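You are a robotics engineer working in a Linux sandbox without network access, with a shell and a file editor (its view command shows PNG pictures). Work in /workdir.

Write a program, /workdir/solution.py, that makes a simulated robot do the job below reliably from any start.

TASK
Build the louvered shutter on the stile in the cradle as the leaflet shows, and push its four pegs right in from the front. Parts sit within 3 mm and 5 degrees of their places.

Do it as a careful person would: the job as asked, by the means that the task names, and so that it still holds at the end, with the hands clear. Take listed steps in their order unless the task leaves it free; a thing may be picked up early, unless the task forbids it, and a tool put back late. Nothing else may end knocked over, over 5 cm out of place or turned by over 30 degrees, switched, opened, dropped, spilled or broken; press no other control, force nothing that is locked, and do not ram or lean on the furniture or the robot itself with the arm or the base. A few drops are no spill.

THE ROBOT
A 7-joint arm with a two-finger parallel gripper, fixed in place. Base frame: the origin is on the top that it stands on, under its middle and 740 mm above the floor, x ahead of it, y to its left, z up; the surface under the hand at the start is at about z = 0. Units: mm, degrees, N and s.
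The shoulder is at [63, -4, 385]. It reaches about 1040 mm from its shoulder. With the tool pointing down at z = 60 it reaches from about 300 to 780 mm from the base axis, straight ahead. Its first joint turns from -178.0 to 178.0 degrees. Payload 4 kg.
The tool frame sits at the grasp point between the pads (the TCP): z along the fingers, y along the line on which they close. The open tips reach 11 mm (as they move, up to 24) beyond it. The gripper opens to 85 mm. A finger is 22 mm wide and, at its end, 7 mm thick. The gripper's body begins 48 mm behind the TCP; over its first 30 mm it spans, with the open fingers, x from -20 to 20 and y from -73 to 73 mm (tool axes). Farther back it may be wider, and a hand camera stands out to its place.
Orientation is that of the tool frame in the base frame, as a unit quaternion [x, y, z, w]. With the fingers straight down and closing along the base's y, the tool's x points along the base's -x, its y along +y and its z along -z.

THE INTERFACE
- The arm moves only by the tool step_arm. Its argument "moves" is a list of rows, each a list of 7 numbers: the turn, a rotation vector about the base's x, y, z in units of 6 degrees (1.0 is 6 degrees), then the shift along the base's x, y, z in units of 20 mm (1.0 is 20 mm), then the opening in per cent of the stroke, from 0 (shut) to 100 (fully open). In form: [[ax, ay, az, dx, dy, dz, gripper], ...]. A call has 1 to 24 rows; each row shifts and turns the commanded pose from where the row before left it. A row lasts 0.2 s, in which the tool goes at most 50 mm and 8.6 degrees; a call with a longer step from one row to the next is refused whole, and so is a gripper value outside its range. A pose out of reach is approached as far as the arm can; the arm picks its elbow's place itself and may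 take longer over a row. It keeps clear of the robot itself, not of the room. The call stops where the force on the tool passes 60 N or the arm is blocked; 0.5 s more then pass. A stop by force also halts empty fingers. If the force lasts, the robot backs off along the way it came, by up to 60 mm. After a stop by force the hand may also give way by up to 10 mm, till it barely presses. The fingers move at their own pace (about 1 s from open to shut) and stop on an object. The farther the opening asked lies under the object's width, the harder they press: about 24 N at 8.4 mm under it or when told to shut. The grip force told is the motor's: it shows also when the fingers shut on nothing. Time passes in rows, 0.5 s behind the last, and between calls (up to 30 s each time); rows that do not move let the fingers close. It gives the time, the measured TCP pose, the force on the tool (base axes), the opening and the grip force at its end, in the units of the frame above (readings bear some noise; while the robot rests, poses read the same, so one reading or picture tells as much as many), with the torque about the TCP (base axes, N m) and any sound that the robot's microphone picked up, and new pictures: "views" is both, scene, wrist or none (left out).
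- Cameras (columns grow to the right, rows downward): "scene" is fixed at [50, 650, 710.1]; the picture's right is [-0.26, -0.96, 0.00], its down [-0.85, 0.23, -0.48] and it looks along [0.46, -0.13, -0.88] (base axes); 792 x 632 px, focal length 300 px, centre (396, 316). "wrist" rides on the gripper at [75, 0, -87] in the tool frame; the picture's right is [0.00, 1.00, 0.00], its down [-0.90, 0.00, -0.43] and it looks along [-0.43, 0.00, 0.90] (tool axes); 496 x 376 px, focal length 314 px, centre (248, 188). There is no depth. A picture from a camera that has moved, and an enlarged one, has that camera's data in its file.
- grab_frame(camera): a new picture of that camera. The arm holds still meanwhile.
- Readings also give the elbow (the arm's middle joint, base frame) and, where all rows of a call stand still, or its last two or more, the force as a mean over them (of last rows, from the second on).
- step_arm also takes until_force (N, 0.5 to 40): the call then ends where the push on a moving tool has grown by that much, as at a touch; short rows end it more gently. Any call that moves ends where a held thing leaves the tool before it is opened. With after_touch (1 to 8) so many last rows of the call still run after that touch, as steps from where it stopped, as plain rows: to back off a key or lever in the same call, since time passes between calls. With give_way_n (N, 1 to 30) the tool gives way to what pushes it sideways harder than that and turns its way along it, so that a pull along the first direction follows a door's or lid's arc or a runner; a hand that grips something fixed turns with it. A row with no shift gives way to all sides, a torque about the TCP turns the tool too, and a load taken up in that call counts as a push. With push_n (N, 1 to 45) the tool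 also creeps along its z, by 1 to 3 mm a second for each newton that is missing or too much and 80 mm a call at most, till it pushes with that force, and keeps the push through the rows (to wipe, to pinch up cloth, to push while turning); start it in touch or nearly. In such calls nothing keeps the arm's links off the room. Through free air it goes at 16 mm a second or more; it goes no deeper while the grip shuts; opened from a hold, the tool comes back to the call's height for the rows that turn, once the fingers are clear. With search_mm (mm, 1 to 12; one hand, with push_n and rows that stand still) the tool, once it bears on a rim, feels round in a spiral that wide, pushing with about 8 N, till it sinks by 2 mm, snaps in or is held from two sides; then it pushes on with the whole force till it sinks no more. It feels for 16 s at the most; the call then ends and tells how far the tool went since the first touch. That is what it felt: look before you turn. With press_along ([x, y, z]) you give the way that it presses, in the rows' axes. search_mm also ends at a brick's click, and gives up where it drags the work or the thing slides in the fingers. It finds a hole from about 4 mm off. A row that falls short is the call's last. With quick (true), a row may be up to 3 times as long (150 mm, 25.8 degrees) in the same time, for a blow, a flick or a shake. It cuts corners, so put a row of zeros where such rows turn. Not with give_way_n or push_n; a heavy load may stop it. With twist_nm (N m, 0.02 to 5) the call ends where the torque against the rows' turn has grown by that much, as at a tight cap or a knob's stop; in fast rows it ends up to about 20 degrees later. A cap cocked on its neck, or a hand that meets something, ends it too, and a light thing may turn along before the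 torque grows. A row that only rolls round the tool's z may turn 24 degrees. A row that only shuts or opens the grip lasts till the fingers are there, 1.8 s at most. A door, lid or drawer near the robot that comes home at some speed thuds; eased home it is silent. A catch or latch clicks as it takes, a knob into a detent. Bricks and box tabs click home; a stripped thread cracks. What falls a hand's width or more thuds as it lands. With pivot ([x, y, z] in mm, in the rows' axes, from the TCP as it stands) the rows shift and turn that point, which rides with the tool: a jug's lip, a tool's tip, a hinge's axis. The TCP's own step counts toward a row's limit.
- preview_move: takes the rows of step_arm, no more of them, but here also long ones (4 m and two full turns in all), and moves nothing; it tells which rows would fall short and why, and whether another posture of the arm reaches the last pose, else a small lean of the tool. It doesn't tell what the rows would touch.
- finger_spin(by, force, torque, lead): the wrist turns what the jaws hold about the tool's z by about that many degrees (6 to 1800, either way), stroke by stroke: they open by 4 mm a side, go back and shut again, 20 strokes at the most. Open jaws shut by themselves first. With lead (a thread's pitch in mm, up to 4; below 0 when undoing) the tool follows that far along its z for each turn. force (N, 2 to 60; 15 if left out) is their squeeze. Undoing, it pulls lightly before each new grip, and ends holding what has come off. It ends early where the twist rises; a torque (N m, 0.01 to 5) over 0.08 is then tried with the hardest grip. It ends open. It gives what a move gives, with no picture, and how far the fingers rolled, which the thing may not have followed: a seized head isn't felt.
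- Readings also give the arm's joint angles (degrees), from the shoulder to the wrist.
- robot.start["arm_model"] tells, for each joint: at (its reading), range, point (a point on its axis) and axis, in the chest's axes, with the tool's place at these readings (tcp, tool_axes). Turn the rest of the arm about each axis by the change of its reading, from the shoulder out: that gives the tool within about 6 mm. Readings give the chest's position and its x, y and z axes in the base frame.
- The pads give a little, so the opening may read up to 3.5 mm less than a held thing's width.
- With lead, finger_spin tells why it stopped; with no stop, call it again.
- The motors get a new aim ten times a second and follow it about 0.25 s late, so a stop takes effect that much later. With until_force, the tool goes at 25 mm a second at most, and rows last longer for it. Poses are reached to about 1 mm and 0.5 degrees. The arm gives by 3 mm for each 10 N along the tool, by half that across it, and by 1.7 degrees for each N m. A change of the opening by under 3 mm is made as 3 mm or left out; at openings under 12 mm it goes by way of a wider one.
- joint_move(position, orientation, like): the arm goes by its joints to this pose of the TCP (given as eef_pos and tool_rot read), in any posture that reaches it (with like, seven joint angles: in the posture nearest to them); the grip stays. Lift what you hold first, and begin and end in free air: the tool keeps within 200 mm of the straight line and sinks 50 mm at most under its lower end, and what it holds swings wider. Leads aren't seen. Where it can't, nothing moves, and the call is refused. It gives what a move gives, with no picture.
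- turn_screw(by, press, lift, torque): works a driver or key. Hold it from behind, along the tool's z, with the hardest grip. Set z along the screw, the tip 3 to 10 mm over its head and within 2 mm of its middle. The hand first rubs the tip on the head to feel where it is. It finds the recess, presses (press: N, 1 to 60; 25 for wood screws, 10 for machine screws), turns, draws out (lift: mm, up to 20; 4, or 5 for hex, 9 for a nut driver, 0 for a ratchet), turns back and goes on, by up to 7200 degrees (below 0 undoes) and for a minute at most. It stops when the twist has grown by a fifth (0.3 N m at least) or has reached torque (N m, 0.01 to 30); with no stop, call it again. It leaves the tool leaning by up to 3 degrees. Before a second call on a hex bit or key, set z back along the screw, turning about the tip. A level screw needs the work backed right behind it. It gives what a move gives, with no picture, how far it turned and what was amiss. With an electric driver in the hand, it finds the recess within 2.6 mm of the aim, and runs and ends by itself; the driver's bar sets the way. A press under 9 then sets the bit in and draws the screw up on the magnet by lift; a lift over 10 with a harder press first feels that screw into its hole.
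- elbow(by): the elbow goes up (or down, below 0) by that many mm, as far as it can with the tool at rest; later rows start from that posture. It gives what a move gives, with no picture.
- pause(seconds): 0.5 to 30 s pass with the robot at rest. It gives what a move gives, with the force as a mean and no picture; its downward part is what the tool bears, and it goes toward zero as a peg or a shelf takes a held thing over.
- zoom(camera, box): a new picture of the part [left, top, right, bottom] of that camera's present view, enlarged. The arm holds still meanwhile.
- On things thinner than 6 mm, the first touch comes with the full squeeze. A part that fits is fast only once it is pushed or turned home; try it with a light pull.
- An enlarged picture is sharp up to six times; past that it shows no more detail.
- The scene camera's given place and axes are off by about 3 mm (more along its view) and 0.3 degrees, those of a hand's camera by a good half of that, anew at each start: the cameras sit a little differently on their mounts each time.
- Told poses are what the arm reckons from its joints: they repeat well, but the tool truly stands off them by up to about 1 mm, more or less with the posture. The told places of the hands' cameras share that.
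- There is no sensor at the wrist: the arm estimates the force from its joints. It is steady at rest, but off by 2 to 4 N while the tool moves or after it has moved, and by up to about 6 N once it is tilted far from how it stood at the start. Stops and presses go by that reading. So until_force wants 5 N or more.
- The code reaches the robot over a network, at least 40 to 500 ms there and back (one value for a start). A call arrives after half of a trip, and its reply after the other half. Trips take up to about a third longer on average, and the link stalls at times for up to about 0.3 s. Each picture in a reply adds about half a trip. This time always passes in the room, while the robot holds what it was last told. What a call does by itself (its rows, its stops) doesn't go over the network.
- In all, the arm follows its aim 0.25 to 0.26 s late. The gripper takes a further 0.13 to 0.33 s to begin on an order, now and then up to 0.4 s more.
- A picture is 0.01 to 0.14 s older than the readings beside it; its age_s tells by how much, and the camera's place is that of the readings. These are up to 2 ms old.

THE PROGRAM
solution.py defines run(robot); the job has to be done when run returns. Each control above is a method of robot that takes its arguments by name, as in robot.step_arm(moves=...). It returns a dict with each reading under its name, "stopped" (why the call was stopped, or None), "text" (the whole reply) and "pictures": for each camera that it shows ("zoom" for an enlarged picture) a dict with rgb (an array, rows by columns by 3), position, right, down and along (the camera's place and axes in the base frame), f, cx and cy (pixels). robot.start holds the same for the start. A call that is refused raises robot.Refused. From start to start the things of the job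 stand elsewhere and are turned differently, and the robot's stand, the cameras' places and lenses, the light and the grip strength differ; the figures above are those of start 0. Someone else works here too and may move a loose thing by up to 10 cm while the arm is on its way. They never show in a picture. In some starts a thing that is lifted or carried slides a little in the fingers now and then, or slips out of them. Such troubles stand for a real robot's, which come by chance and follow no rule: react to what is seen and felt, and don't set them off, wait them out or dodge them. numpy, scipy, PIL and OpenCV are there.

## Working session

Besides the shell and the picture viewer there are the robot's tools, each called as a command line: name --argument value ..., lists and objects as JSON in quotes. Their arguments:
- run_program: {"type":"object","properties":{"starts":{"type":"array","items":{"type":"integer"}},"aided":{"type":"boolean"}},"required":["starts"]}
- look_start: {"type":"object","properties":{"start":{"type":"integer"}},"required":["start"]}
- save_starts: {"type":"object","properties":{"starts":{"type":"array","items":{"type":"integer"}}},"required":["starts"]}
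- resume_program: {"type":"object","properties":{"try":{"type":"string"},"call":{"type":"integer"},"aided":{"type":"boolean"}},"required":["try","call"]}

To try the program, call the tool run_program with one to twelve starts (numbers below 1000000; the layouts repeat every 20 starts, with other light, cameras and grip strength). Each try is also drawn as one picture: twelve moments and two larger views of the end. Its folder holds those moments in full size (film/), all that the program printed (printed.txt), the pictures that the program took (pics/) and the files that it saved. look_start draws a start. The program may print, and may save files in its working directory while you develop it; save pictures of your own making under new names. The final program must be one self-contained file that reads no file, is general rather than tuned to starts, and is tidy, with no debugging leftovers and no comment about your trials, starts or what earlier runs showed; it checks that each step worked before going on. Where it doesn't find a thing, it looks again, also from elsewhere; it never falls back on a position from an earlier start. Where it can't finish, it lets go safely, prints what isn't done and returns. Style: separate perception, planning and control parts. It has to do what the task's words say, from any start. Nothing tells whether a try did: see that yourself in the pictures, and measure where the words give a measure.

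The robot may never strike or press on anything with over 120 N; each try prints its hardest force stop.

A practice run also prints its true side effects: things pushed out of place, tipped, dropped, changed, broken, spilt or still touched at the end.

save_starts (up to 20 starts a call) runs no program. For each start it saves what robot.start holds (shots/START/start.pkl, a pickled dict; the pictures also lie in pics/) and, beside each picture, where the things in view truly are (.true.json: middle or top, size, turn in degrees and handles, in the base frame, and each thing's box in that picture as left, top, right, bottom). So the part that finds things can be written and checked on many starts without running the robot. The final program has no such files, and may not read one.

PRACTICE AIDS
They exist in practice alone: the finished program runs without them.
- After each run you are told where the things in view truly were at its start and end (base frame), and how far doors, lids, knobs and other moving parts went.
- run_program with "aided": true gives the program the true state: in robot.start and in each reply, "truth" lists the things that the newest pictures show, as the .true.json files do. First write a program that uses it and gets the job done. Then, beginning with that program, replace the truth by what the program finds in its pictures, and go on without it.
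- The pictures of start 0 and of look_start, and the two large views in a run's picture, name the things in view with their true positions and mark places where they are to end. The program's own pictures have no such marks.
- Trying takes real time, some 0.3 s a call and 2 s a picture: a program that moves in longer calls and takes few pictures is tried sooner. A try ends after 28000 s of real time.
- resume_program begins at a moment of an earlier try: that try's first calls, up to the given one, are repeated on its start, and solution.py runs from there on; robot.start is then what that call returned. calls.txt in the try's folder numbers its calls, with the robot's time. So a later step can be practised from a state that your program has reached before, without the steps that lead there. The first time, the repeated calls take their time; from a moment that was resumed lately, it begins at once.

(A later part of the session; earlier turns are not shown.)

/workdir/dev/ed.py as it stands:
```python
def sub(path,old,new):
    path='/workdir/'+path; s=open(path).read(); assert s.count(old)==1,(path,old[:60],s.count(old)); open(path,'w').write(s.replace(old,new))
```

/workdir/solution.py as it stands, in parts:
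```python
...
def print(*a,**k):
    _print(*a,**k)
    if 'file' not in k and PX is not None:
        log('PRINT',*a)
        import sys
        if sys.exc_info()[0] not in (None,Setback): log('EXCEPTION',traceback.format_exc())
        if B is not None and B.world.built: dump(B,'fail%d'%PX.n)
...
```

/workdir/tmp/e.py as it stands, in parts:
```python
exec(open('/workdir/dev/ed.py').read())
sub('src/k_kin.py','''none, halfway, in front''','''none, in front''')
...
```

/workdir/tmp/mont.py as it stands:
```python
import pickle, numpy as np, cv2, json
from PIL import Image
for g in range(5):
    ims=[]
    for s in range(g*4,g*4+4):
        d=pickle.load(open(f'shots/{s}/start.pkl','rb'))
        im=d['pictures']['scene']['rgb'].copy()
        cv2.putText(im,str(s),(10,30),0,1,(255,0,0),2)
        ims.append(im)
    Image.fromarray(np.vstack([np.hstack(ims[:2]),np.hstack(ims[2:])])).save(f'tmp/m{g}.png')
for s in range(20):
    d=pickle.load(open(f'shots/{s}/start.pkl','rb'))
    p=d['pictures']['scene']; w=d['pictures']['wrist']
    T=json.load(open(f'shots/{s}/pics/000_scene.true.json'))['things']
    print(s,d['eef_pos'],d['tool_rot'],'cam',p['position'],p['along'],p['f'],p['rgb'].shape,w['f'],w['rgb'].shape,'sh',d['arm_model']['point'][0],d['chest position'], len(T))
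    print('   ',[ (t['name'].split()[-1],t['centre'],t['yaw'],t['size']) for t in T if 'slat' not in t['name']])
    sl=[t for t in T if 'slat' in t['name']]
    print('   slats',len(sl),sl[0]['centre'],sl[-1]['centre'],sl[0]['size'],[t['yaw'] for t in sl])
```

```bash
cd /workdir; cat src/r_job.py
```

```text
# =============================================================================
# The job
# =============================================================================


class Builder:
    """The steps of the leaflet."""

    def __init__(self, robot):
        self.world = World()
        planner = Planner(Kinematics(robot.start), self.world)
        self.arm, self.handling = Arm(robot, planner), Handling(planner)
        self.lookout = Lookout(self.arm)
        self.porter = Porter(self.arm, self.handling, self.lookout)

    def sight(self, part, spot, radius):
        """Sees the held part and a built one round a spot in one picture; returns the built one's pose."""
        arm, held = self.arm, self.arm.carried
        ends = held.kind.solid.corners().reshape(-1, 3)
        ends[:, 0] = np.maximum(ends[:, 0], -11)
        around = np.array([[1, 0, 0.8], [-1, 0, -0.8]]) @ self.world.stile.R.T
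        view = arm.view(np.vstack([held.pose(ends), spot + radius * around]))
        return self.locate(part, view)

    def locate(self, part, view):
        """Finds the held part and a built one in a view; returns the built one's pose."""
        arm = self.arm
        if not self.porter.check_hold(view):
            raise Setback(f"the {arm.held.kind.name} has shifted in the fingers")
        fit = fit_placed([view], part, self.world.solid(part) + arm.carried.solid)
        return fit.pose if fit.support > 0.4 else part.pose

    def stand_in_stile(self, aim_for, depth, shoves=()):
        """Brings the held part over its hole from the front and lowers it by the hole's depth.

        `aim_for` gives the part's final pose for a pose of the lower stile. The part first tips about
        its foot by each of the `shoves`, which makes the slats next to it lean out of the way.
        """
        arm, stile = self.arm, self.world.stile
        arm.travel(self.handling.waiting_place(arm.holding_at(aim_for(stile).shifted((depth + 20) * EZ))))
        if not self.porter.check_hold(arm.view()) or angle_between(arm.held.pose.x, arm.grip.closed.inverse().x) > 10:
            raise Setback(f"the {arm.held.kind.name} has shifted in the fingers")
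        for _ in range(3):
            seat = aim_for(stile)
            arm.move(arm.holding_at(seat.shifted((depth + 10) * EZ - 22 * stile.y)))
            seat = aim_for(self.sight(self.world.built[0], stile([stile.local(seat.p)[0], 0, 18]), 30))
            above = arm.holding_at(seat.shifted((depth + 10) * EZ))
            tipped = [above.turned(shove * seat.y, stile([stile.local(seat.p)[0], 0, 28])) for shove in shoves]
            arm.move(above, *tipped, above, above.shifted(-6 * EZ), step=8, spin=2)
            arm.move(arm.steered(arm.holding_at(seat.shifted((depth + 2) * EZ))))
            arm.feel(arm.steered(arm.holding_at(seat.shifted(-0.3 * EZ))), step=3)
            if arm.carried.pose.p[2] < seat.p[2] + min(4, depth - 4):
                return
            arm.move(arm.holding_at(seat.shifted((depth + 10) * EZ)))
        raise Setback(f"the {arm.held.kind.name} does not go in")

    def let_go(self, seat):
        """Leaves the held part in its seat, backs away, and looks whether it has stayed there."""
        arm = self.arm
        part = Part(arm.release(RELEASE_SLACK).kind, seat)
        self.world.built.append(part)
        arm.move(arm.aim.shifted(-12 * arm.aim.z), arm.aim.shifted(-45 * arm.aim.z), step=12)
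        if part.kind is not PEG and not self.lookout.confirms(part):
            self.world.lose(part)
            raise Setback(f"the {part.kind.name} did not stay in its place")

    def fetch_for(self, kind, grips, seats, stops):
        """Fetches a part in a grip that suits one of the seats, and returns that seat's index."""
        self.porter.fetch(kind, self.handling.usable(grips, seats, stops))
        return np.argmin([self.handling.seat_cost(self.arm.holding_at(seat), kind.width + 6, stops) for seat in seats])

    def set_rail(self, mortise):
        seats = rail_seats(self.world.stile, mortise)
        side = self.fetch_for(RAIL, RAIL_GRIPS, seats, lambda tool: [tool.shifted(40 * EZ)])
        self.stand_in_stile(lambda stile: rail_seats(stile, mortise)[side], 27)
        self.let_go(seats[side])

    def set_slat(self, slot):
        arm, seat = self.arm, slat_seat(self.world.stile, slot)
        self.porter.fetch(SLAT, [self.handling.slat_grip(slot)])

        def aim_for(stile):
            return self.handling.slat_release(stile, slot, arm.held.pose.inverse())[1]

        depth = SLOT_DEPTH - (aim_for(self.world.stile).p[2] - seat.p[2])
        shoves = [7.0 * side for side in (-1, 1) if self.world.slat_in(slot + side) and arm.grip is not SLAT_GRIPS[0]]
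        self.stand_in_stile(aim_for, depth, shoves)
        self.let_go(seat)

    def secure_slats(self):
        """Looks whether all slats still stand, and puts back any that has come out."""
        for _ in range(3):
            for slat in self.lookout.fallen_slats():
                self.world.lose(slat)
            slots = [slot for slot in range(SLAT.count) if not self.world.slat_in(slot)]
            if not slots:
                return
            for slot in slots:
                self.set_slat(slot)
        raise Setback("the slats do not stay in their slots")

    def sight_rails(self, seat):
        """Takes the held upper stile past both rails; returns its seat as the hand camera sees it."""
        arm, stile, shifts = self.arm, self.world.stile, []
        for rail, tool in zip(self.world.built_of(RAIL), self.handling.rail_sightings(arm.holding_at(seat))):
            arm.move(tool, step=45) if shifts else arm.travel(tool)
            shifts.append((self.locate(rail, arm.view()).p - rail.pose.p) * [1, 1, 0])
        twist = np.degrees((shifts[1] - shifts[0]) @ stile.y / np.ptp(MORTISE_X))
        return seat.shifted(np.mean(shifts, axis=0)).turned(twist * EZ)

    def comb(self, seat, side, beyond):
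        """Sweeps the slats' tops from one side to upright and beyond, with the flank of the held upper stile."""
        arm, stile = self.arm, self.world.stile
        away = side * stile.R @ heading(SLOT_ANGLE + 90)
        touch = arm.holding_at(seat.shifted(4.5 * EZ + side * COMB_OFFSET * stile.y + self.handling.comb_slide()))
        beside = touch.shifted(13 * away)
        arm.move(arm.aim.shifted((beside.p[2] + 36 - arm.aim.p[2]) * EZ), beside.shifted(36 * EZ), beside)
        arm.move(arm.steered(touch.shifted(-beyond * away)), step=1.2)
        arm.move(beside, beside.shifted(36 * EZ), step=12)

    def lower_stile(self, seat):
        """Lowers the held upper stile onto its seat; returns 0, or else the height at which a rail or slat stops it.

        An end that is held up turns the stile in the fingers, so it is levelled before it is lifted off again.
        """
        arm = self.arm
        above = arm.holding_at(seat.shifted(32 * EZ))
        arm.move(above.shifted(2 * EZ), step=12)
        arm.move(arm.steered(above))
        arm.feel(arm.steered(arm.holding_at(seat.shifted(-2 * EZ))), step=3)
        if arm.carried.pose.p[2] < seat.p[2] + 4:
            return 0.0
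        self.porter.check_hold(arm.view())
        left = max(4.0, arm.carried.pose(np.outer(MORTISE_X, EX))[:, 2].max() - seat.p[2])
        arm.move(*(arm.holding_at(seat.shifted(height * EZ)) for height in (left, 40)), step=6, spin=1)
        return left

    def fit_stile_on(self, seat):
        """Feels along the shutter until both tenons go in. False if the slats then keep the stile from its seat."""
        arm, stile = self.arm, self.world.stile
        for shift in (0, 2.5, -2.5, 5, -5, 8, -8):
            left = self.lower_stile(seat.shifted(shift * stile.x))
            if left < 23:
                arm.held.pose = arm.held.pose.shifted(-shift * stile.x @ arm.pose.R)
                return left == 0
        raise Setback("the upper stile does not go over the tenons")

    def set_upper_stile(self):
        if self.arm.held is None or self.arm.held.kind is SLAT:
            self.secure_slats()
        seats = stile_seats(self.world.stile)
        seat = seats[self.fetch_for(UPPER_STILE, STILE_GRIPS, seats, self.handling.rail_sightings)]
        for side in (-1, 1, -1):
            seen = self.sight_rails(seat)
            self.comb(seen, side, 7.5)
            self.comb(seen, -side, 0.0)
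            if self.fit_stile_on(seen):
                return self.let_go(seats[0])
        raise Setback("the upper stile does not go over the slats")

    def slide_peg_in(self, stile, mortise):
        """Slides the held peg into a hole of a stile, as far as it goes with a light push.

        The shutter's top sways back under that push, which lifts the upper holes a little.
        """
        arm, seat = self.arm, peg_seat(stile, mortise)
        rise, least = (1.5, -9.0) if stile.kind is UPPER_STILE else (0.0, -6.0)
        for attempt, offset in enumerate(([0, 0, 0], [0, 0, 0.8], [0, 0.8, 0], [0, -0.8, 0], [0, 0, -0.8])):
            standoff = arm.holding_at(seat.shifted(-52 * seat.x))
            arm.move(standoff) if attempt else arm.travel(standoff)
            seen = self.sight(stile, seat(PEG.half[0] * EX), 25)
            seat = peg_seat(Part(stile.kind, seen), mortise)
            aim = seat @ Pose(offset)
            arm.move(arm.holding_at(aim.shifted(-35 * seat.x)), step=8)
            home = arm.steered(arm.holding_at(aim))
            short = self.handling.peg_release(seat, arm.held.pose.inverse())
            arm.move(home.shifted(-31 * seat.x + 0.3 * rise * EZ))
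            arm.feel(home.shifted(-17 * seat.x + rise * EZ), step=2.5, force=14)
            arm.feel(home.shifted(-short * seat.x + 0.5 * rise * EZ), step=2.5, force=14)
            if seat.local(arm.carried.pose.p)[0] > min(least, -short - 2):
                return seat
            arm.move(home.shifted(-35 * seat.x), step=8)
        raise Setback("the peg does not go in")

    def poke_peg(self, seat):
        """Pushes a lower peg with the shut fingertips; returns how far it still stands out."""
        arm = self.arm
        touch = self.handling.poke(seat)
        arm.travel(touch.shifted(-20 * seat.x), 0)
        arm.move(arm.aim)
        stands_out = arm.feel(arm.steered(touch.shifted(8 * seat.x)), step=3, force=14) - 8
        arm.move(touch.shifted(-20 * seat.x))
        return stands_out

    def pinch_peg(self, stile, mortise):
        """Pinches an upper peg and its stile together; returns how far the peg still stands out."""
        arm = self.arm
        tool = self.handling.pinch(stile, mortise)
        arm.travel(tool.shifted(45 * EZ), arm.STROKE)
        if arm.feel(tool) > 3:
            raise Setback("something is in the way of the fingers at the peg")
        width = arm.set_opening(0)
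        arm.set_opening(arm.STROKE)
        arm.move(tool.shifted(45 * EZ))
        return width - UPPER_STILE.width - PEG_HEAD

    def set_peg(self, kind, mortise):
        """Puts a peg in a hole of the lower or the upper stile, unless there is one, and pushes it right in."""
        world, stile = self.world, self.world.built_of(kind)[0]
        if world.peg_in(stile, mortise) is None:
            seat = peg_seat(stile, mortise)
            self.fetch_for(PEG, PEG_GRIPS, [seat.shifted(-9 * seat.x)], lambda tool: [tool.shifted(-44 * seat.x)])
            self.let_go(self.slide_peg_in(stile, mortise))
        peg = world.peg_in(stile, mortise)
        for _ in range(3):
            stands_out = self.pinch_peg(stile, mortise) if kind is UPPER_STILE else self.poke_peg(peg.pose)
            if stands_out < -5:
                world.lose(peg)
                raise Setback("the peg is not in its hole")
            if stands_out < 1.8:
                return
        raise Setback(f"the peg stands out by {stands_out:.0f} mm")

    def secure_pegs(self):
        """Looks at all pegs, since work on one can shake another loose, and pushes in any that stands out."""
        for _ in range(3):
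            holes = [(kind, mortise) for kind, mortise in PEG_HOLES
                     if self.lookout.measure_peg(self.world.built_of(kind)[0], mortise) > 2.0]
            if not holes:
                return
            for hole in holes:
                self.set_peg(*hole)
        raise Setback("a peg still seems to stand out")

    def steps(self):
        """The job as a list of named steps."""
        return ([("finding the parts", self.lookout.first_survey)]
                + [(f"rail {i + 1}", functools.partial(self.set_rail, i)) for i in range(2)]
                + [(f"slat {i + 1}", functools.partial(self.set_slat, i)) for i in range(10)]
                + [("upper stile", self.set_upper_stile)]
                + [(f"peg {i + 1}", functools.partial(self.set_peg, *hole)) for i, hole in enumerate(PEG_HOLES)]
                + [("checking the pegs", self.secure_pegs)])

    def recover(self):
        """Gets the hand clear and looks at the table anew."""
        arm = self.arm
        if arm.aim.p[2] < 270:
            arm.move(arm.aim.shifted(50 * EZ))
        else:
            arm.unwind()
        if arm.held and self.lookout.missing():
            self.porter.put_aside()
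        if arm.held is None:
            self.lookout.survey()

    def attempt(self, name, step):
        """Tries a step, again after each setback, refused call or other fault. False if it doesn't work in the end."""
        self.lookout.searched.clear()
        for attempt in range(10):
            try:
                if attempt and self.world.built:
                    self.recover()
                step()
                return True
            except Exception as fault:
                print(f"{name}: {fault}")
        return False

    def withdraw(self):
        """Lays down whatever the hand still holds, and takes the hand well clear."""
        arm = self.arm
        try:
            if arm.held is not None:
                self.porter.put_aside()
        except Exception as fault:
            print(f"letting go: {fault}")
        if not (self.world.built and self.lookout.overview([(0, -100)])):
            arm.move(arm.aim.shifted(60 * EZ))


def run(robot):
    builder = Builder(robot)
    steps = builder.steps()
    while steps and builder.attempt(*steps[0]):
        steps.pop(0)
    builder.withdraw()
    print("Not done: " + ", ".join(name for name, _ in steps) if steps else "The shutter is built and pegged.")
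```

```bash
cd /workdir; python3 - <<'EOF'
exec(open('/workdir/dev/ed.py').read())
sub('src/r_job.py','for shift in (0, 2.5, -2.5, 5, -5, 8, -8):','for shift in (0, -2.5, 2.5, -5, 5, -8, 8):')
EOF
dev/build.sh final; awk 'length>120' solution.py | wc -l; grep -n "#" solution.py | cut -c1-150; grep -n -i "start [0-9]\|trial\|debug\|print(\|open(\|truth\|pickle" solution.py
python3 - <<'EOF'
import ast,re,collections
s=open('/workdir/solution.py').read(); t=ast.parse(s)
names=set()
for n in ast.walk(t):
    if isinstance(n,(ast.FunctionDef,ast.ClassDef)): names.add(n.name)
    if isinstance(n,ast.Name) and isinstance(n.ctx,ast.Store) and n.id.isupper(): names.add(n.id)
    if isinstance(n,ast.Attribute) and isinstance(n.ctx,ast.Store): names.add(n.attr)
for n in sorted(names):
    if len(re.findall(r'\b'+re.escape(n)+r'\b',s))<2 and not n.startswith('__'): print('unused',n)
for m in ('copy','functools','itertools','re','cv2','ConvexHull','least_squares'):
    print(m,len(re.findall(r'\b'+m+r'[.(]',s)))
EOF
cp -r src tmp/src_final1; cp solution.py tmp/solution_final1.py
```

```text
0
18:# =============================================================================
19:# Geometry
20:# =============================================================================
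230:# -----------------------------------------------------------------------------
231:# The hand, in the tool frame, and the robot's stand, in the base frame.
265:UNDER_STAND = Solid.box((-90, 120), (-130, 190), (0, 100))  # Its plate juts out over the table.
278:# -----------------------------------------------------------------------------
279:# The parts. Each has its origin in its middle (a peg: in the middle of its head),
280:# x along it (a peg: toward its tip), and z up as it lies on the table.
383:# The cradle, with the two sticks that are fixed beside it, in the lower stile's frame: -y is the front.
388:# The leaflet on its stand, from the middle of its lower edge; it leans toward y.
438:# =============================================================================
439:# Perception
440:# =============================================================================
512:    BLEED = 0.36  # Pixels by which the lighter side of a strong edge spreads into the darker.
623:# -----------------------------------------------------------------------------
624:# Finding parts from above.
792:# -----------------------------------------------------------------------------
793:# Finding a part that may lie in any way.
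893:# =============================================================================
894:# Planning
895:# =============================================================================
1138:    MARGINS = ((22.0, 2, 0.0), (22.0, 1, 6.0), (12.0, 1, 14.0), (12.0, 0, 24.0))  # Room, droops, added risk.
1309:# Grips by which a part is only carried to a better place.
1337:# The few of all these that tell whether a place on the table is a good one.
1342:# Shallow grips by which a part that lies on the wrong side is tipped onto the next.
1347:# Grips by which a part can be put in its seat, with the camera looking at its leading end.
1696:# =============================================================================
1697:# Control
1698:# =============================================================================
2185:# =============================================================================
2186:# The job
2187:# =============================================================================
2450:                print(f"{name}: {fault}")
2460:            print(f"letting go: {fault}")
2471:    print("Not done: " + ", ".join(name for name, _ in steps) if steps else "The shutter is built and pegged.")
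copy 2
functools 4
itertools 9
re 1
cv2 13
ConvexHull 3
least_squares 2
```

run_program --starts '[103,104,106,108,109,110,111,112,113,114,115,116]'

```text
start 103: the program ran to its end; ended at 1457 s after 734 calls; force stops 0; side effects: none; picture: runs/055_start103/film.png
truly, at the start (base frame, mm): upper shutter stile middle [178.0, -327.0, 18.0], turned 125.0 degrees; tenoned shutter rail middle [766.0, 123.0, 15.0], turned 53.0 degrees; tenoned shutter rail middle [856.0, 204.0, 15.0], turned 37.0 degrees; louver slat middle [323.0, -341.0, 15.0], turned 40.0 degrees; louver slat middle [331.0, -231.0, 12.0], turned 39.0 degrees; louver slat middle [435.0, -255.0, 15.0], turned 44.0 degrees; louver slat middle [466.0, -182.0, 15.0], turned 46.0 degrees; louver slat middle [508.0, -154.0, 15.0], turned 44.0 degrees; louver slat middle [536.0, -110.0, 15.0], turned 45.0 degrees; louver slat middle [593.0, -77.0, 15.0], turned 37.0 degrees; louver slat middle [637.0, -24.0, 15.0], turned 49.0 degrees; louver slat middle [690.0, 7.0, 15.0], turned 48.0 degrees; louver slat middle [706.0, 68.0, 15.0], turned 43.0 degrees; square walnut peg middle [635.0, 197.0, 8.0], turned 51.0 degrees; square walnut peg middle [580.0, 289.0, 8.0], turned 87.0 degrees; square walnut peg middle [649.0, 326.0, 8.0], turned 45.0 degrees
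truly, at the end (base frame, mm): upper shutter stile middle [442.0, -3.0, 196.0], turned -135.0 degrees; tenoned shutter rail middle [320.0, -125.0, 116.0], turned 45.0 degrees; tenoned shutter rail middle [563.0, 118.0, 116.0], turned 45.0 degrees; louver slat middle [350.0, -96.0, 116.0], turned -100.0 degrees; louver slat middle [391.0, -55.0, 116.0], turned -100.0 degrees; louver slat middle [370.0, -75.0, 116.0], turned -100.0 degrees; louver slat middle [411.0, -34.0, 116.0], turned -100.0 degrees; louver slat middle [432.0, -13.0, 116.0], turned -100.0 degrees; louver slat middle [452.0, 6.0, 116.0], turned -100.0 degrees; louver slat middle [473.0, 27.0, 116.0], turned -100.0 degrees; louver slat middle [493.0, 47.0, 116.0], turned -100.0 degrees; louver slat middle [514.0, 69.0, 116.0], turned -100.0 degrees; louver slat middle [534.0, 89.0, 116.0], turned 80.0 degrees; square walnut peg middle [327.0, -132.0, 37.0], turned 135.0 degrees; square walnut peg middle [571.0, 111.0, 37.0], turned 45.0 degrees; square walnut peg middle [328.0, -132.0, 195.0], turned 45.0 degrees
slat 1: the upper stile is not where it was
slat 10: the slat slipped out of the fingers
peg 1: the peg slipped out of the fingers
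The shutter is built and pegged.

start 104: the program ran to its end; ended at 1104 s after 616 calls; force stops 0; side effects: none; picture: runs/055_start104/film.png
truly, at the start (base frame, mm): upper shutter stile middle [286.0, -146.0, 18.0], turned 170.0 degrees; tenoned shutter rail middle [458.0, 601.0, 15.0], turned 102.0 degrees; tenoned shutter rail middle [478.0, 691.0, 15.0], turned 87.0 degrees; louver slat middle [396.0, -47.0, 12.0], turned 87.0 degrees; louver slat middle [479.0, 20.0, 15.0], turned 100.0 degrees; louver slat middle [468.0, 80.0, 15.0], turned 90.0 degrees; louver slat middle [490.0, 144.0, 15.0], turned 94.0 degrees; louver slat middle [476.0, 203.0, 15.0], turned 90.0 degrees; louver slat middle [489.0, 252.0, 15.0], turned 89.0 degrees; louver slat middle [476.0, 324.0, 15.0], turned 85.0 degrees; louver slat middle [468.0, 380.0, 15.0], turned 90.0 degrees; louver slat middle [467.0, 435.0, 15.0], turned 90.0 degrees; louver slat middle [472.0, 498.0, 15.0], turned 91.0 degrees; square walnut peg middle [226.0, 433.0, 8.0], turned -69.0 degrees; square walnut peg middle [339.0, 493.0, 8.0], turned 99.0 degrees; square walnut peg middle [235.0, 631.0, 8.0], turned 113.0 degrees
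truly, at the end (base frame, mm): upper shutter stile middle [315.0, 260.0, 196.0], turned -90.0 degrees; tenoned shutter rail middle [315.0, 88.0, 116.0], turned 90.0 degrees; tenoned shutter rail middle [315.0, 432.0, 116.0], turned 90.0 degrees; louver slat middle [315.0, 129.0, 116.0], turned -55.0 degrees; louver slat middle [315.0, 187.0, 116.0], turned -55.0 degrees; louver slat middle [315.0, 217.0, 116.0], turned -55.0 degrees; louver slat middle [315.0, 159.0, 116.0], turned -55.0 degrees; louver slat middle [315.0, 361.0, 116.0], turned -55.0 degrees; louver slat middle [315.0, 391.0, 116.0], turned -55.0 degrees; louver slat middle [315.0, 245.0, 116.0], turned -55.0 degrees; louver slat middle [315.0, 275.0, 116.0], turned -55.0 degrees; louver slat middle [315.0, 303.0, 116.0], turned -55.0 degrees; louver slat middle [315.0, 332.0, 116.0], turned -55.0 degrees; square walnut peg middle [325.0, 88.0, 195.0], turned 90.0 degrees; square walnut peg middle [325.0, 433.0, 195.0], turned 90.0 degrees; square walnut peg middle [325.0, 432.0, 37.0], turned 90.0 degrees
The shutter is built and pegged.

start 106: the program ran to its end; ended at 1325 s after 686 calls; force stops 0; side effects: none; picture: runs/055_start106/film.png
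truly, at the start (base frame, mm): upper shutter stile middle [42.0, -305.0, 18.0], turned 135.0 degrees; tenoned shutter rail middle [760.0, 96.0, 15.0], turned 49.0 degrees; tenoned shutter rail middle [825.0, 172.0, 15.0], turned 53.0 degrees; louver slat middle [247.0, -385.0, 3.0], turned 43.0 degrees; louver slat middle [236.0, -288.0, 10.0], turned 44.0 degrees; louver slat middle [376.0, -293.0, 15.0], turned 45.0 degrees; louver slat middle [414.0, -243.0, 15.0], turned 41.0 degrees; louver slat middle [468.0, -175.0, 15.0], turned 42.0 degrees; louver slat middle [518.0, -143.0, 15.0], turned 47.0 degrees; louver slat middle [558.0, -100.0, 15.0], turned 46.0 degrees; louver slat middle [594.0, -51.0, 15.0], turned 50.0 degrees; louver slat middle [639.0, -12.0, 15.0], turned 43.0 degrees; louver slat middle [707.0, 39.0, 15.0], turned 57.0 degrees; square walnut peg middle [544.0, 196.0, 8.0], turned -115.0 degrees; square walnut peg middle [579.0, 251.0, 8.0], turned -87.0 degrees; square walnut peg middle [614.0, 197.0, 8.0], turned -120.0 degrees
truly, at the end (base frame, mm): upper shutter stile middle [406.0, -39.0, 196.0], turned -135.0 degrees; tenoned shutter rail middle [528.0, 83.0, 116.0], turned 45.0 degrees; tenoned shutter rail middle [285.0, -160.0, 116.0], turned 45.0 degrees; louver slat middle [355.0, -90.0, 116.0], turned -100.0 degrees; louver slat middle [314.0, -131.0, 116.0], turned -100.0 degrees; louver slat middle [335.0, -110.0, 116.0], turned -100.0 degrees; louver slat middle [376.0, -70.0, 116.0], turned 80.0 degrees; louver slat middle [417.0, -29.0, 116.0], turned -100.0 degrees; louver slat middle [396.0, -49.0, 116.0], turned -100.0 degrees; louver slat middle [437.0, -8.0, 116.0], turned 80.0 degrees; louver slat middle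 [458.0, 12.0, 116.0], turned 80.0 degrees; louver slat middle [478.0, 33.0, 116.0], turned 80.0 degrees; louver slat middle [499.0, 54.0, 116.0], turned -100.0 degrees; square walnut peg middle [535.0, 76.0, 195.0], turned 45.0 degrees; square walnut peg middle [292.0, -168.0, 195.0], turned 45.0 degrees; square walnut peg middle [292.0, -168.0, 37.0], turned 45.0 degrees
slat 6: the slat slipped out of the fingers
slat 8: the slat slipped out of the fingers
peg 2: the peg slipped out of the fingers
The shutter is built and pegged.

start 108: the program ran to its end; ended at 1163 s after 620 calls; force stops 0; side effects: none; picture: runs/055_start108/film.png
truly, at the start (base frame, mm): upper shutter stile middle [112.0, -325.0, 18.0], turned 135.0 degrees; tenoned shutter rail middle [743.0, 104.0, 15.0], turned 58.0 degrees; tenoned shutter rail middle [826.0, 208.0, 15.0], turned 43.0 degrees; louver slat middle [257.0, -315.0, 13.0], turned 53.0 degrees; louver slat middle [333.0, -294.0, 15.0], turned 46.0 degrees; louver slat middle [403.0, -290.0, 15.0], turned 44.0 degrees; louver slat middle [440.0, -233.0, 15.0], turned 43.0 degrees; louver slat middle [464.0, -176.0, 15.0], turned 40.0 degrees; louver slat middle [525.0, -152.0, 15.0], turned 48.0 degrees; louver slat middle [561.0, -107.0, 15.0], turned 45.0 degrees; louver slat middle [581.0, -51.0, 15.0], turned 43.0 degrees; louver slat middle [639.0, -20.0, 15.0], turned 44.0 degrees; louver slat middle [674.0, 37.0, 15.0], turned 33.0 degrees; square walnut peg middle [595.0, 163.0, 8.0], turned -46.0 degrees; square walnut peg middle [629.0, 207.0, 8.0], turned 41.0 degrees; square walnut peg middle [683.0, 280.0, 8.0], turned 49.0 degrees
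truly, at the end (base frame, mm): upper shutter stile middle [406.0, -39.0, 196.0], turned -135.0 degrees; tenoned shutter rail middle [284.0, -161.0, 116.0], turned 45.0 degrees; tenoned shutter rail middle [528.0, 82.0, 116.0], turned 45.0 degrees; louver slat middle [499.0, 53.0, 116.0], turned -100.0 degrees; louver slat middle [334.0, -111.0, 116.0], turned -100.0 degrees; louver slat middle [314.0, -131.0, 116.0], turned -100.0 degrees; louver slat middle [355.0, -91.0, 116.0], turned -100.0 degrees; louver slat middle [375.0, -70.0, 116.0], turned -100.0 degrees; louver slat middle [396.0, -49.0, 116.0], turned -100.0 degrees; louver slat middle [417.0, -29.0, 116.0], turned -100.0 degrees; louver slat middle [437.0, -9.0, 116.0], turned -100.0 degrees; louver slat middle [458.0, 12.0, 116.0], turned 80.0 degrees; louver slat middle [478.0, 33.0, 116.0], turned 80.0 degrees; square walnut peg middle [535.0, 75.0, 37.0], turned 45.0 degrees; square walnut peg middle [292.0, -168.0, 37.0], turned 45.0 degrees; square walnut peg middle [291.0, -168.0, 195.0], turned 45.0 degrees
peg 4: the peg is not where it was
The shutter is built and pegged.

start 109: the program ran to its end; ended at 1385 s after 660 calls; force stops 0; side effects: none; picture: runs/055_start109/film.png
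truly, at the start (base frame, mm): upper shutter stile middle [289.0, -178.0, 18.0], turned -178.0 degrees; tenoned shutter rail middle [436.0, 596.0, 15.0], turned 96.0 degrees; tenoned shutter rail middle [474.0, 707.0, 15.0], turned 101.0 degrees; louver slat middle [437.0, -105.0, 3.0], turned 85.0 degrees; louver slat middle [405.0, 9.0, 13.0], turned 96.0 degrees; louver slat middle [450.0, 84.0, 15.0], turned 85.0 degrees; louver slat middle [453.0, 145.0, 15.0], turned 94.0 degrees; louver slat middle [453.0, 203.0, 15.0], turned 90.0 degrees; louver slat middle [459.0, 265.0, 15.0], turned 85.0 degrees; louver slat middle [468.0, 320.0, 15.0], turned 89.0 degrees; louver slat middle [472.0, 379.0, 15.0], turned 94.0 degrees; louver slat middle [480.0, 433.0, 15.0], turned 91.0 degrees; louver slat middle [455.0, 494.0, 15.0], turned 89.0 degrees; square walnut peg middle [214.0, 399.0, 8.0], turned 122.0 degrees; square walnut peg middle [322.0, 499.0, 8.0], turned 110.0 degrees; square walnut peg middle [264.0, 546.0, 8.0], turned 95.0 degrees
truly, at the end (base frame, mm): upper shutter stile middle [315.0, 260.0, 196.0], turned -90.0 degrees; tenoned shutter rail middle [314.0, 432.0, 116.0], turned 90.0 degrees; tenoned shutter rail middle [315.0, 88.0, 116.0], turned 90.0 degrees; louver slat middle [315.0, 390.0, 116.0], turned -55.0 degrees; louver slat middle [314.0, 187.0, 116.0], turned -55.0 degrees; louver slat middle [315.0, 129.0, 116.0], turned 125.0 degrees; louver slat middle [315.0, 216.0, 116.0], turned -55.0 degrees; louver slat middle [315.0, 245.0, 116.0], turned -55.0 degrees; louver slat middle [314.0, 303.0, 116.0], turned 125.0 degrees; louver slat middle [315.0, 274.0, 116.0], turned -55.0 degrees; louver slat middle [314.0, 333.0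, 116.0], turned -55.0 degrees; louver slat middle [315.0, 158.0, 116.0], turned -55.0 degrees; louver slat middle [315.0, 361.0, 116.0], turned 125.0 degrees; square walnut peg middle [325.0, 88.0, 195.0], turned 90.0 degrees; square walnut peg middle [325.0, 88.0, 37.0], turned 90.0 degrees; square walnut peg middle [325.0, 432.0, 37.0], turned 90.0 degrees
slat 1: the slat slipped out of the fingers
peg 1: the peg slipped out of the fingers
The shutter is built and pegged.

start 110: the program ran to its end; ended at 1157 s after 579 calls; force stops 0; side effects: none; picture: runs/055_start110/film.png
truly, at the start (base frame, mm): upper shutter stile middle [178.0, -199.0, 18.0], turned -169.0 degrees; tenoned shutter rail middle [417.0, 575.0, 15.0], turned 97.0 degrees; tenoned shutter rail middle [385.0, 710.0, 15.0], turned 86.0 degrees; louver slat middle [351.0, -72.0, 12.0], turned 113.0 degrees; louver slat middle [402.0, 29.0, 15.0], turned 87.0 degrees; louver slat middle [418.0, 80.0, 15.0], turned 90.0 degrees; louver slat middle [421.0, 134.0, 15.0], turned 95.0 degrees; louver slat middle [438.0, 210.0, 15.0], turned 91.0 degrees; louver slat middle [434.0, 265.0, 15.0], turned 93.0 degrees; louver slat middle [430.0, 324.0, 15.0], turned 93.0 degrees; louver slat middle [418.0, 380.0, 15.0], turned 90.0 degrees; louver slat middle [412.0, 441.0, 15.0], turned 91.0 degrees; louver slat middle [423.0, 493.0, 15.0], turned 89.0 degrees; square walnut peg middle [166.0, 493.0, 8.0], turned -68.0 degrees; square walnut peg middle [226.0, 586.0, 8.0], turned 59.0 degrees; square walnut peg middle [165.0, 632.0, 8.0], turned 97.0 degrees
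truly, at the end (base frame, mm): upper shutter stile middle [265.0, 260.0, 196.0], turned -90.0 degrees; tenoned shutter rail middle [265.0, 89.0, 116.0], turned 90.0 degrees; tenoned shutter rail middle [264.0, 432.0, 116.0], turned 90.0 degrees; louver slat middle [265.0, 130.0, 116.0], turned -55.0 degrees; louver slat middle [264.0, 159.0, 116.0], turned -55.0 degrees; louver slat middle [264.0, 188.0, 116.0], turned -55.0 degrees; louver slat middle [264.0, 217.0, 116.0], turned -55.0 degrees; louver slat middle [265.0, 246.0, 116.0], turned -55.0 degrees; louver slat middle [265.0, 275.0, 116.0], turned -55.0 degrees; louver slat middle [265.0, 304.0, 116.0], turned -55.0 degrees; louver slat middle [265.0, 333.0, 116.0], turned -55.0 degrees; louver slat middle [265.0, 362.0, 116.0], turned 125.0 degrees; louver slat middle [265.0, 390.0, 116.0], turned -55.0 degrees; square walnut peg middle [275.0, 88.0, 195.0], turned 90.0 degrees; square walnut peg middle [275.0, 433.0, 37.0], turned 90.0 degrees; square walnut peg middle [275.0, 89.0, 37.0], turned 90.0 degrees
The shutter is built and pegged.

start 111: the program ran to its end; ended at 1092 s after 606 calls; force stops 0; side effects: none; picture: runs/055_start111/film.png
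truly, at the start (base frame, mm): upper shutter stile middle [277.0, -193.0, 18.0], turned 170.0 degrees; tenoned shutter rail middle [448.0, 581.0, 15.0], turned 83.0 degrees; tenoned shutter rail middle [460.0, 727.0, 15.0], turned 100.0 degrees; louver slat middle [455.0, -58.0, 15.0], turned 85.0 degrees; louver slat middle [455.0, 0.0, 15.0], turned 89.0 degrees; louver slat middle [451.0, 71.0, 15.0], turned 91.0 degrees; louver slat middle [454.0, 123.0, 15.0], turned 89.0 degrees; louver slat middle [475.0, 204.0, 15.0], turned 89.0 degrees; louver slat middle [468.0, 264.0, 15.0], turned 87.0 degrees; louver slat middle [468.0, 320.0, 15.0], turned 89.0 degrees; louver slat middle [476.0, 382.0, 15.0], turned 96.0 degrees; louver slat middle [468.0, 440.0, 15.0], turned 92.0 degrees; louver slat middle [477.0, 492.0, 15.0], turned 89.0 degrees; square walnut peg middle [309.0, 611.0, 8.0], turned 99.0 degrees; square walnut peg middle [300.0, 669.0, 8.0], turned 9.0 degrees; square walnut peg middle [238.0, 751.0, 8.0], turned 66.0 degrees
truly, at the end (base frame, mm): upper shutter stile middle [315.0, 260.0, 196.0], turned -90.0 degrees; tenoned shutter rail middle [315.0, 88.0, 116.0], turned 90.0 degrees; tenoned shutter rail middle [315.0, 432.0, 116.0], turned 90.0 degrees; louver slat middle [315.0, 130.0, 116.0], turned 125.0 degrees; louver slat middle [315.0, 159.0, 116.0], turned -55.0 degrees; louver slat middle [315.0, 188.0, 116.0], turned -55.0 degrees; louver slat middle [315.0, 216.0, 116.0], turned -55.0 degrees; louver slat middle [315.0, 246.0, 116.0], turned -55.0 degrees; louver slat middle [315.0, 275.0, 116.0], turned -55.0 degrees; louver slat middle [315.0, 304.0, 116.0], turned -55.0 degrees; louver slat middle [315.0, 332.0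, 116.0], turned -55.0 degrees; louver slat middle [315.0, 362.0, 116.0], turned 125.0 degrees; louver slat middle [315.0, 391.0, 116.0], turned -55.0 degrees; square walnut peg middle [326.0, 88.0, 195.0], turned 90.0 degrees; square walnut peg middle [325.0, 432.0, 37.0], turned 90.0 degrees; square walnut peg middle [326.0, 88.0, 37.0], turned 90.0 degrees
The shutter is built and pegged.

start 112: the program ran to its end; ended at 1378 s after 687 calls; force stops 0; side effects: none; picture: runs/055_start112/film.png
truly, at the start (base frame, mm): upper shutter stile middle [314.0, -104.0, 18.0], turned -158.0 degrees; tenoned shutter rail middle [462.0, 698.0, 15.0], turned 83.0 degrees; tenoned shutter rail middle [446.0, 786.0, 15.0], turned 80.0 degrees; louver slat middle [351.0, 30.0, 9.0], turned 95.0 degrees; louver slat middle [463.0, 111.0, 15.0], turned 92.0 degrees; louver slat middle [462.0, 179.0, 15.0], turned 90.0 degrees; louver slat middle [452.0, 238.0, 15.0], turned 87.0 degrees; louver slat middle [447.0, 294.0, 15.0], turned 92.0 degrees; louver slat middle [452.0, 362.0, 15.0], turned 94.0 degrees; louver slat middle [464.0, 417.0, 15.0], turned 90.0 degrees; louver slat middle [446.0, 480.0, 15.0], turned 88.0 degrees; louver slat middle [482.0, 540.0, 15.0], turned 87.0 degrees; louver slat middle [463.0, 602.0, 15.0], turned 92.0 degrees; square walnut peg middle [226.0, 530.0, 8.0], turned -27.0 degrees; square walnut peg middle [341.0, 589.0, 8.0], turned 97.0 degrees; square walnut peg middle [251.0, 652.0, 8.0], turned 101.0 degrees
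truly, at the end (base frame, mm): upper shutter stile middle [315.0, 360.0, 196.0], turned 90.0 degrees; tenoned shutter rail middle [315.0, 188.0, 116.0], turned 91.0 degrees; tenoned shutter rail middle [315.0, 532.0, 116.0], turned -90.0 degrees; louver slat middle [315.0, 491.0, 116.0], turned 125.0 degrees; louver slat middle [315.0, 229.0, 116.0], turned 125.0 degrees; louver slat middle [315.0, 462.0, 116.0], turned 125.0 degrees; louver slat middle [315.0, 259.0, 116.0], turned -55.0 degrees; louver slat middle [315.0, 287.0, 116.0], turned -55.0 degrees; louver slat middle [315.0, 316.0, 116.0], turned 125.0 degrees; louver slat middle [315.0, 346.0, 116.0], turned 125.0 degrees; louver slat middle [315.0, 374.0, 116.0], turned -55.0 degrees; louver slat middle [315.0, 403.0, 116.0], turned 125.0 degrees; louver slat middle [315.0, 433.0, 116.0], turned 125.0 degrees; square walnut peg middle [325.0, 188.0, 37.0], turned 90.0 degrees; square walnut peg middle [325.0, 532.0, 195.0], turned 90.0 degrees; square walnut peg middle [325.0, 532.0, 37.0], turned 90.0 degrees
The shutter is built and pegged.

start 113: the program ran to its end; ended at 1425 s after 740 calls; force stops 0; side effects: none; picture: runs/055_start113/film.png
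truly, at the start (base frame, mm): upper shutter stile middle [264.0, -196.0, 18.0], turned 179.0 degrees; tenoned shutter rail middle [472.0, 594.0, 15.0], turned 87.0 degrees; tenoned shutter rail middle [477.0, 716.0, 15.0], turned 97.0 degrees; louver slat middle [460.0, -56.0, 15.0], turned 106.0 degrees; louver slat middle [480.0, 15.0, 15.0], turned 92.0 degrees; louver slat middle [487.0, 82.0, 15.0], turned 95.0 degrees; louver slat middle [468.0, 140.0, 15.0], turned 92.0 degrees; louver slat middle [460.0, 204.0, 15.0], turned 86.0 degrees; louver slat middle [455.0, 262.0, 15.0], turned 94.0 degrees; louver slat middle [456.0, 319.0, 15.0], turned 93.0 degrees; louver slat middle [469.0, 381.0, 15.0], turned 95.0 degrees; louver slat middle [478.0, 441.0, 15.0], turned 95.0 degrees; louver slat middle [484.0, 506.0, 15.0], turned 81.0 degrees; square walnut peg middle [257.0, 488.0, 8.0], turned 46.0 degrees; square walnut peg middle [248.0, 543.0, 8.0], turned -118.0 degrees; lower shutter stile middle [315.0, 260.0, 36.0], turned 90.0 degrees
truly, at the end (base frame, mm): upper shutter stile middle [315.0, 260.0, 196.0], turned -90.0 degrees; tenoned shutter rail middle [315.0, 88.0, 116.0], turned 90.0 degrees; tenoned shutter rail middle [315.0, 432.0, 116.0], turned 90.0 degrees; louver slat middle [315.0, 217.0, 116.0], turned 125.0 degrees; louver slat middle [315.0, 129.0, 116.0], turned -55.0 degrees; louver slat middle [315.0, 158.0, 116.0], turned -55.0 degrees; louver slat middle [315.0, 187.0, 116.0], turned -55.0 degrees; louver slat middle [315.0, 303.0, 116.0], turned -55.0 degrees; louver slat middle [315.0, 333.0, 116.0], turned 125.0 degrees; louver slat middle [315.0, 245.0, 116.0], turned 125.0 degrees; louver slat middle [315.0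, 275.0, 116.0], turned 125.0 degrees; louver slat middle [315.0, 362.0, 116.0], turned -55.0 degrees; louver slat middle [315.0, 391.0, 116.0], turned -55.0 degrees; square walnut peg middle [325.0, 432.0, 195.0], turned 90.0 degrees; square walnut peg middle [326.0, 88.0, 37.0], turned 90.0 degrees; square walnut peg middle [325.0, 432.0, 37.0], turned 90.0 degrees
slat 1: the slat slipped out of the fingers
slat 6: the slat slipped out of the fingers
slat 7: the slat slipped out of the fingers
slat 10: the slat slipped out of the fingers
The shutter is built and pegged.

start 114: the program ran to its end; ended at 1283 s after 606 calls; force stops 0; side effects: none; picture: runs/055_start114/film.png
truly, at the start (base frame, mm): upper shutter stile middle [152.0, -293.0, 18.0], turned 136.0 degrees; tenoned shutter rail middle [711.0, 183.0, 15.0], turned 27.0 degrees; tenoned shutter rail middle [808.0, 258.0, 15.0], turned 40.0 degrees; louver slat middle [226.0, -245.0, 11.0], turned 52.0 degrees; louver slat middle [347.0, -269.0, 15.0], turned 49.0 degrees; louver slat middle [400.0, -220.0, 15.0], turned 38.0 degrees; louver slat middle [428.0, -147.0, 15.0], turned 47.0 degrees; louver slat middle [472.0, -115.0, 15.0], turned 43.0 degrees; louver slat middle [530.0, -81.0, 15.0], turned 45.0 degrees; louver slat middle [557.0, -34.0, 15.0], turned 43.0 degrees; louver slat middle [602.0, 8.0, 15.0], turned 39.0 degrees; louver slat middle [645.0, 46.0, 15.0], turned 45.0 degrees; louver slat middle [669.0, 97.0, 15.0], turned 42.0 degrees; square walnut peg middle [559.0, 226.0, 8.0], turned 0.0 degrees; square walnut peg middle [529.0, 278.0, 8.0], turned -53.0 degrees; square walnut peg middle [662.0, 337.0, 8.0], turned 67.0 degrees
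truly, at the end (base frame, mm): upper shutter stile middle [406.0, 32.0, 196.0], turned -135.0 degrees; tenoned shutter rail middle [285.0, -89.0, 116.0], turned 45.0 degrees; tenoned shutter rail middle [528.0, 154.0, 116.0], turned 45.0 degrees; louver slat middle [315.0, -60.0, 116.0], turned -100.0 degrees; louver slat middle [335.0, -39.0, 116.0], turned -100.0 degrees; louver slat middle [356.0, -19.0, 116.0], turned -100.0 degrees; louver slat middle [376.0, 1.0, 116.0], turned 80.0 degrees; louver slat middle [499.0, 125.0, 116.0], turned 80.0 degrees; louver slat middle [397.0, 22.0, 116.0], turned 80.0 degrees; louver slat middle [417.0, 42.0, 116.0], turned -100.0 degrees; louver slat middle [438.0, 63.0, 116.0], turned -100.0 degrees; louver slat middle [458.0, 84.0, 116.0], turned -100.0 degrees; louver slat middle [479.0, 104.0, 116.0], turned 80.0 degrees; square walnut peg middle [535.0, 146.0, 195.0], turned 45.0 degrees; square walnut peg middle [293.0, -97.0, 37.0], turned 45.0 degrees; square walnut peg middle [536.0, 147.0, 37.0], turned 45.0 degrees
The shutter is built and pegged.

start 115: the program ran to its end; ended at 1156 s after 571 calls; force stops 0; side effects: none; picture: runs/055_start115/film.png
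truly, at the start (base frame, mm): upper shutter stile middle [180.0, -203.0, 18.0], turned -168.0 degrees; tenoned shutter rail middle [367.0, 604.0, 15.0], turned 91.0 degrees; tenoned shutter rail middle [360.0, 711.0, 15.0], turned 106.0 degrees; louver slat middle [364.0, -52.0, 15.0], turned 88.0 degrees; louver slat middle [385.0, 16.0, 15.0], turned 85.0 degrees; louver slat middle [344.0, 73.0, 15.0], turned 88.0 degrees; louver slat middle [386.0, 145.0, 15.0], turned 87.0 degrees; louver slat middle [372.0, 207.0, 15.0], turned 89.0 degrees; louver slat middle [385.0, 266.0, 15.0], turned 86.0 degrees; louver slat middle [368.0, 320.0, 15.0], turned 89.0 degrees; louver slat middle [357.0, 377.0, 15.0], turned 96.0 degrees; louver slat middle [368.0, 440.0, 15.0], turned 92.0 degrees; louver slat middle [383.0, 514.0, 15.0], turned 83.0 degrees; square walnut peg middle [211.0, 500.0, 8.0], turned 110.0 degrees; square walnut peg middle [212.0, 569.0, 8.0], turned 78.0 degrees; square walnut peg middle [217.0, 618.0, 8.0], turned 78.0 degrees
truly, at the end (base frame, mm): upper shutter stile middle [215.0, 260.0, 196.0], turned -90.0 degrees; tenoned shutter rail middle [215.0, 88.0, 116.0], turned 90.0 degrees; tenoned shutter rail middle [214.0, 433.0, 116.0], turned 90.0 degrees; louver slat middle [215.0, 130.0, 116.0], turned -55.0 degrees; louver slat middle [215.0, 159.0, 116.0], turned -55.0 degrees; louver slat middle [215.0, 188.0, 116.0], turned -55.0 degrees; louver slat middle [215.0, 217.0, 116.0], turned -55.0 degrees; louver slat middle [215.0, 246.0, 116.0], turned -55.0 degrees; louver slat middle [215.0, 275.0, 116.0], turned -55.0 degrees; louver slat middle [215.0, 304.0, 116.0], turned -55.0 degrees; louver slat middle [215.0, 333.0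, 116.0], turned 125.0 degrees; louver slat middle [215.0, 362.0, 116.0], turned -55.0 degrees; louver slat middle [215.0, 391.0, 116.0], turned -55.0 degrees; square walnut peg middle [225.0, 89.0, 37.0], turned 90.0 degrees; square walnut peg middle [225.0, 88.0, 195.0], turned 90.0 degrees; square walnut peg middle [225.0, 433.0, 37.0], turned 90.0 degrees
The shutter is built and pegged.

start 116: the program ran to its end; ended at 1188 s after 647 calls; force stops 0; side effects: none; picture: runs/055_start116/film.png
truly, at the start (base frame, mm): upper shutter stile middle [306.0, -140.0, 18.0], turned 174.0 degrees; tenoned shutter rail middle [448.0, 572.0, 15.0], turned 90.0 degrees; tenoned shutter rail middle [456.0, 704.0, 15.0], turned 62.0 degrees; louver slat middle [460.0, -47.0, 15.0], turned 97.0 degrees; louver slat middle [459.0, 28.0, 15.0], turned 88.0 degrees; louver slat middle [456.0, 81.0, 15.0], turned 92.0 degrees; louver slat middle [468.0, 146.0, 15.0], turned 92.0 degrees; louver slat middle [450.0, 208.0, 15.0], turned 91.0 degrees; louver slat middle [448.0, 265.0, 15.0], turned 85.0 degrees; louver slat middle [465.0, 328.0, 15.0], turned 89.0 degrees; louver slat middle [456.0, 383.0, 15.0], turned 91.0 degrees; louver slat middle [473.0, 435.0, 15.0], turned 92.0 degrees; louver slat middle [477.0, 505.0, 15.0], turned 94.0 degrees; square walnut peg middle [296.0, 498.0, 8.0], turned 6.0 degrees; square walnut peg middle [355.0, 497.0, 8.0], turned 68.0 degrees; square walnut peg middle [314.0, 645.0, 8.0], turned 125.0 degrees
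truly, at the end (base frame, mm): upper shutter stile middle [315.0, 259.0, 196.0], turned -90.0 degrees; tenoned shutter rail middle [315.0, 88.0, 116.0], turned 90.0 degrees; tenoned shutter rail middle [315.0, 432.0, 116.0], turned -90.0 degrees; louver slat middle [315.0, 129.0, 116.0], turned 125.0 degrees; louver slat middle [315.0, 274.0, 116.0], turned -55.0 degrees; louver slat middle [315.0, 303.0, 116.0], turned 125.0 degrees; louver slat middle [315.0, 158.0, 116.0], turned -55.0 degrees; louver slat middle [315.0, 187.0, 116.0], turned -55.0 degrees; louver slat middle [315.0, 216.0, 116.0], turned -55.0 degrees; louver slat middle [314.0, 245.0, 116.0], turned -55.0 degrees; louver slat middle [315.0, 361.0, 116.0], turned 125.0 degrees; louver slat middle [315.0, 332.0, 116.0], turned -55.0 degrees; louver slat middle [315.0, 390.0, 116.0], turned -55.0 degrees; square walnut peg middle [325.0, 432.0, 37.0], turned 90.0 degrees; square walnut peg middle [325.0, 87.0, 195.0], turned 90.0 degrees; square walnut peg middle [325.0, 87.0, 37.0], turned 90.0 degrees
The shutter is built and pegged.
```

```bash
cd /workdir; cmp solution.py tmp/solution_final1.py && echo same; for s in 103 104 106 108 109 110 111 112 113 114 115 116; do echo $s $(ls runs/055_start$s/pics/*.png | tail -6 | xargs -n1 basename); done; ls runs/055_start103 runs/055_start103/film; cat dev/mont.py
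```

```text
same
103 763_zoom.png 779_zoom.png 783_zoom.png 789_zoom.png 791_zoom.png 794_wrist.png
104 641_zoom.png 657_zoom.png 661_zoom.png 665_zoom.png 667_zoom.png 669_wrist.png
106 712_zoom.png 728_zoom.png 733_zoom.png 739_zoom.png 741_zoom.png 743_wrist.png
108 644_zoom.png 661_zoom.png 665_zoom.png 671_zoom.png 673_zoom.png 675_wrist.png
109 689_zoom.png 705_zoom.png 709_zoom.png 714_zoom.png 716_zoom.png 718_wrist.png
110 608_zoom.png 625_zoom.png 627_zoom.png 630_zoom.png 632_zoom.png 634_wrist.png
111 631_zoom.png 648_zoom.png 652_zoom.png 656_zoom.png 658_zoom.png 660_wrist.png
112 718_zoom.png 734_zoom.png 738_zoom.png 743_zoom.png 745_zoom.png 747_wrist.png
113 770_zoom.png 787_zoom.png 791_zoom.png 795_zoom.png 797_zoom.png 799_wrist.png
114 637_zoom.png 654_zoom.png 656_zoom.png 659_zoom.png 661_zoom.png 663_wrist.png
115 597_zoom.png 614_zoom.png 618_zoom.png 621_zoom.png 623_zoom.png 625_wrist.png
116 673_zoom.png 689_zoom.png 693_zoom.png 697_zoom.png 699_zoom.png 701_wrist.png
runs/055_start103:
calls.txt
film
film.png
pics
printed.txt
solution.py

runs/055_start103/film:
00_0s.png
01_51s.png
02_109s.png
03_155s.png
04_229s.png
05_360s.png
06_496s.png
07_770s.png
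08_905s.png
09_1059s.png
10_1312s.png
11_1457s.png
import sys, numpy as np
from PIL import Image, ImageDraw
# usage: mont.py out ncols scale files...
out=sys.argv[1]; nc=int(sys.argv[2]); sc=float(sys.argv[3]); fs=sys.argv[4:]
ims=[Image.open(f).convert('RGB') for f in fs]
ims=[i.resize((int(i.width*sc),int(i.height*sc)),Image.LANCZOS) for i in ims]
w=max(i.width for i in ims); h=max(i.height for i in ims)
M=Image.new('RGB',(w*nc,h*((len(ims)+nc-1)//nc)))
for k,(i,f) in enumerate(zip(ims,fs)):
    ImageDraw.Draw(i).text((3,3),f.split('/')[-1],fill=(255,0,0))
    M.paste(i,((k%nc)*w,(k//nc)*h))
M.save(out)
```

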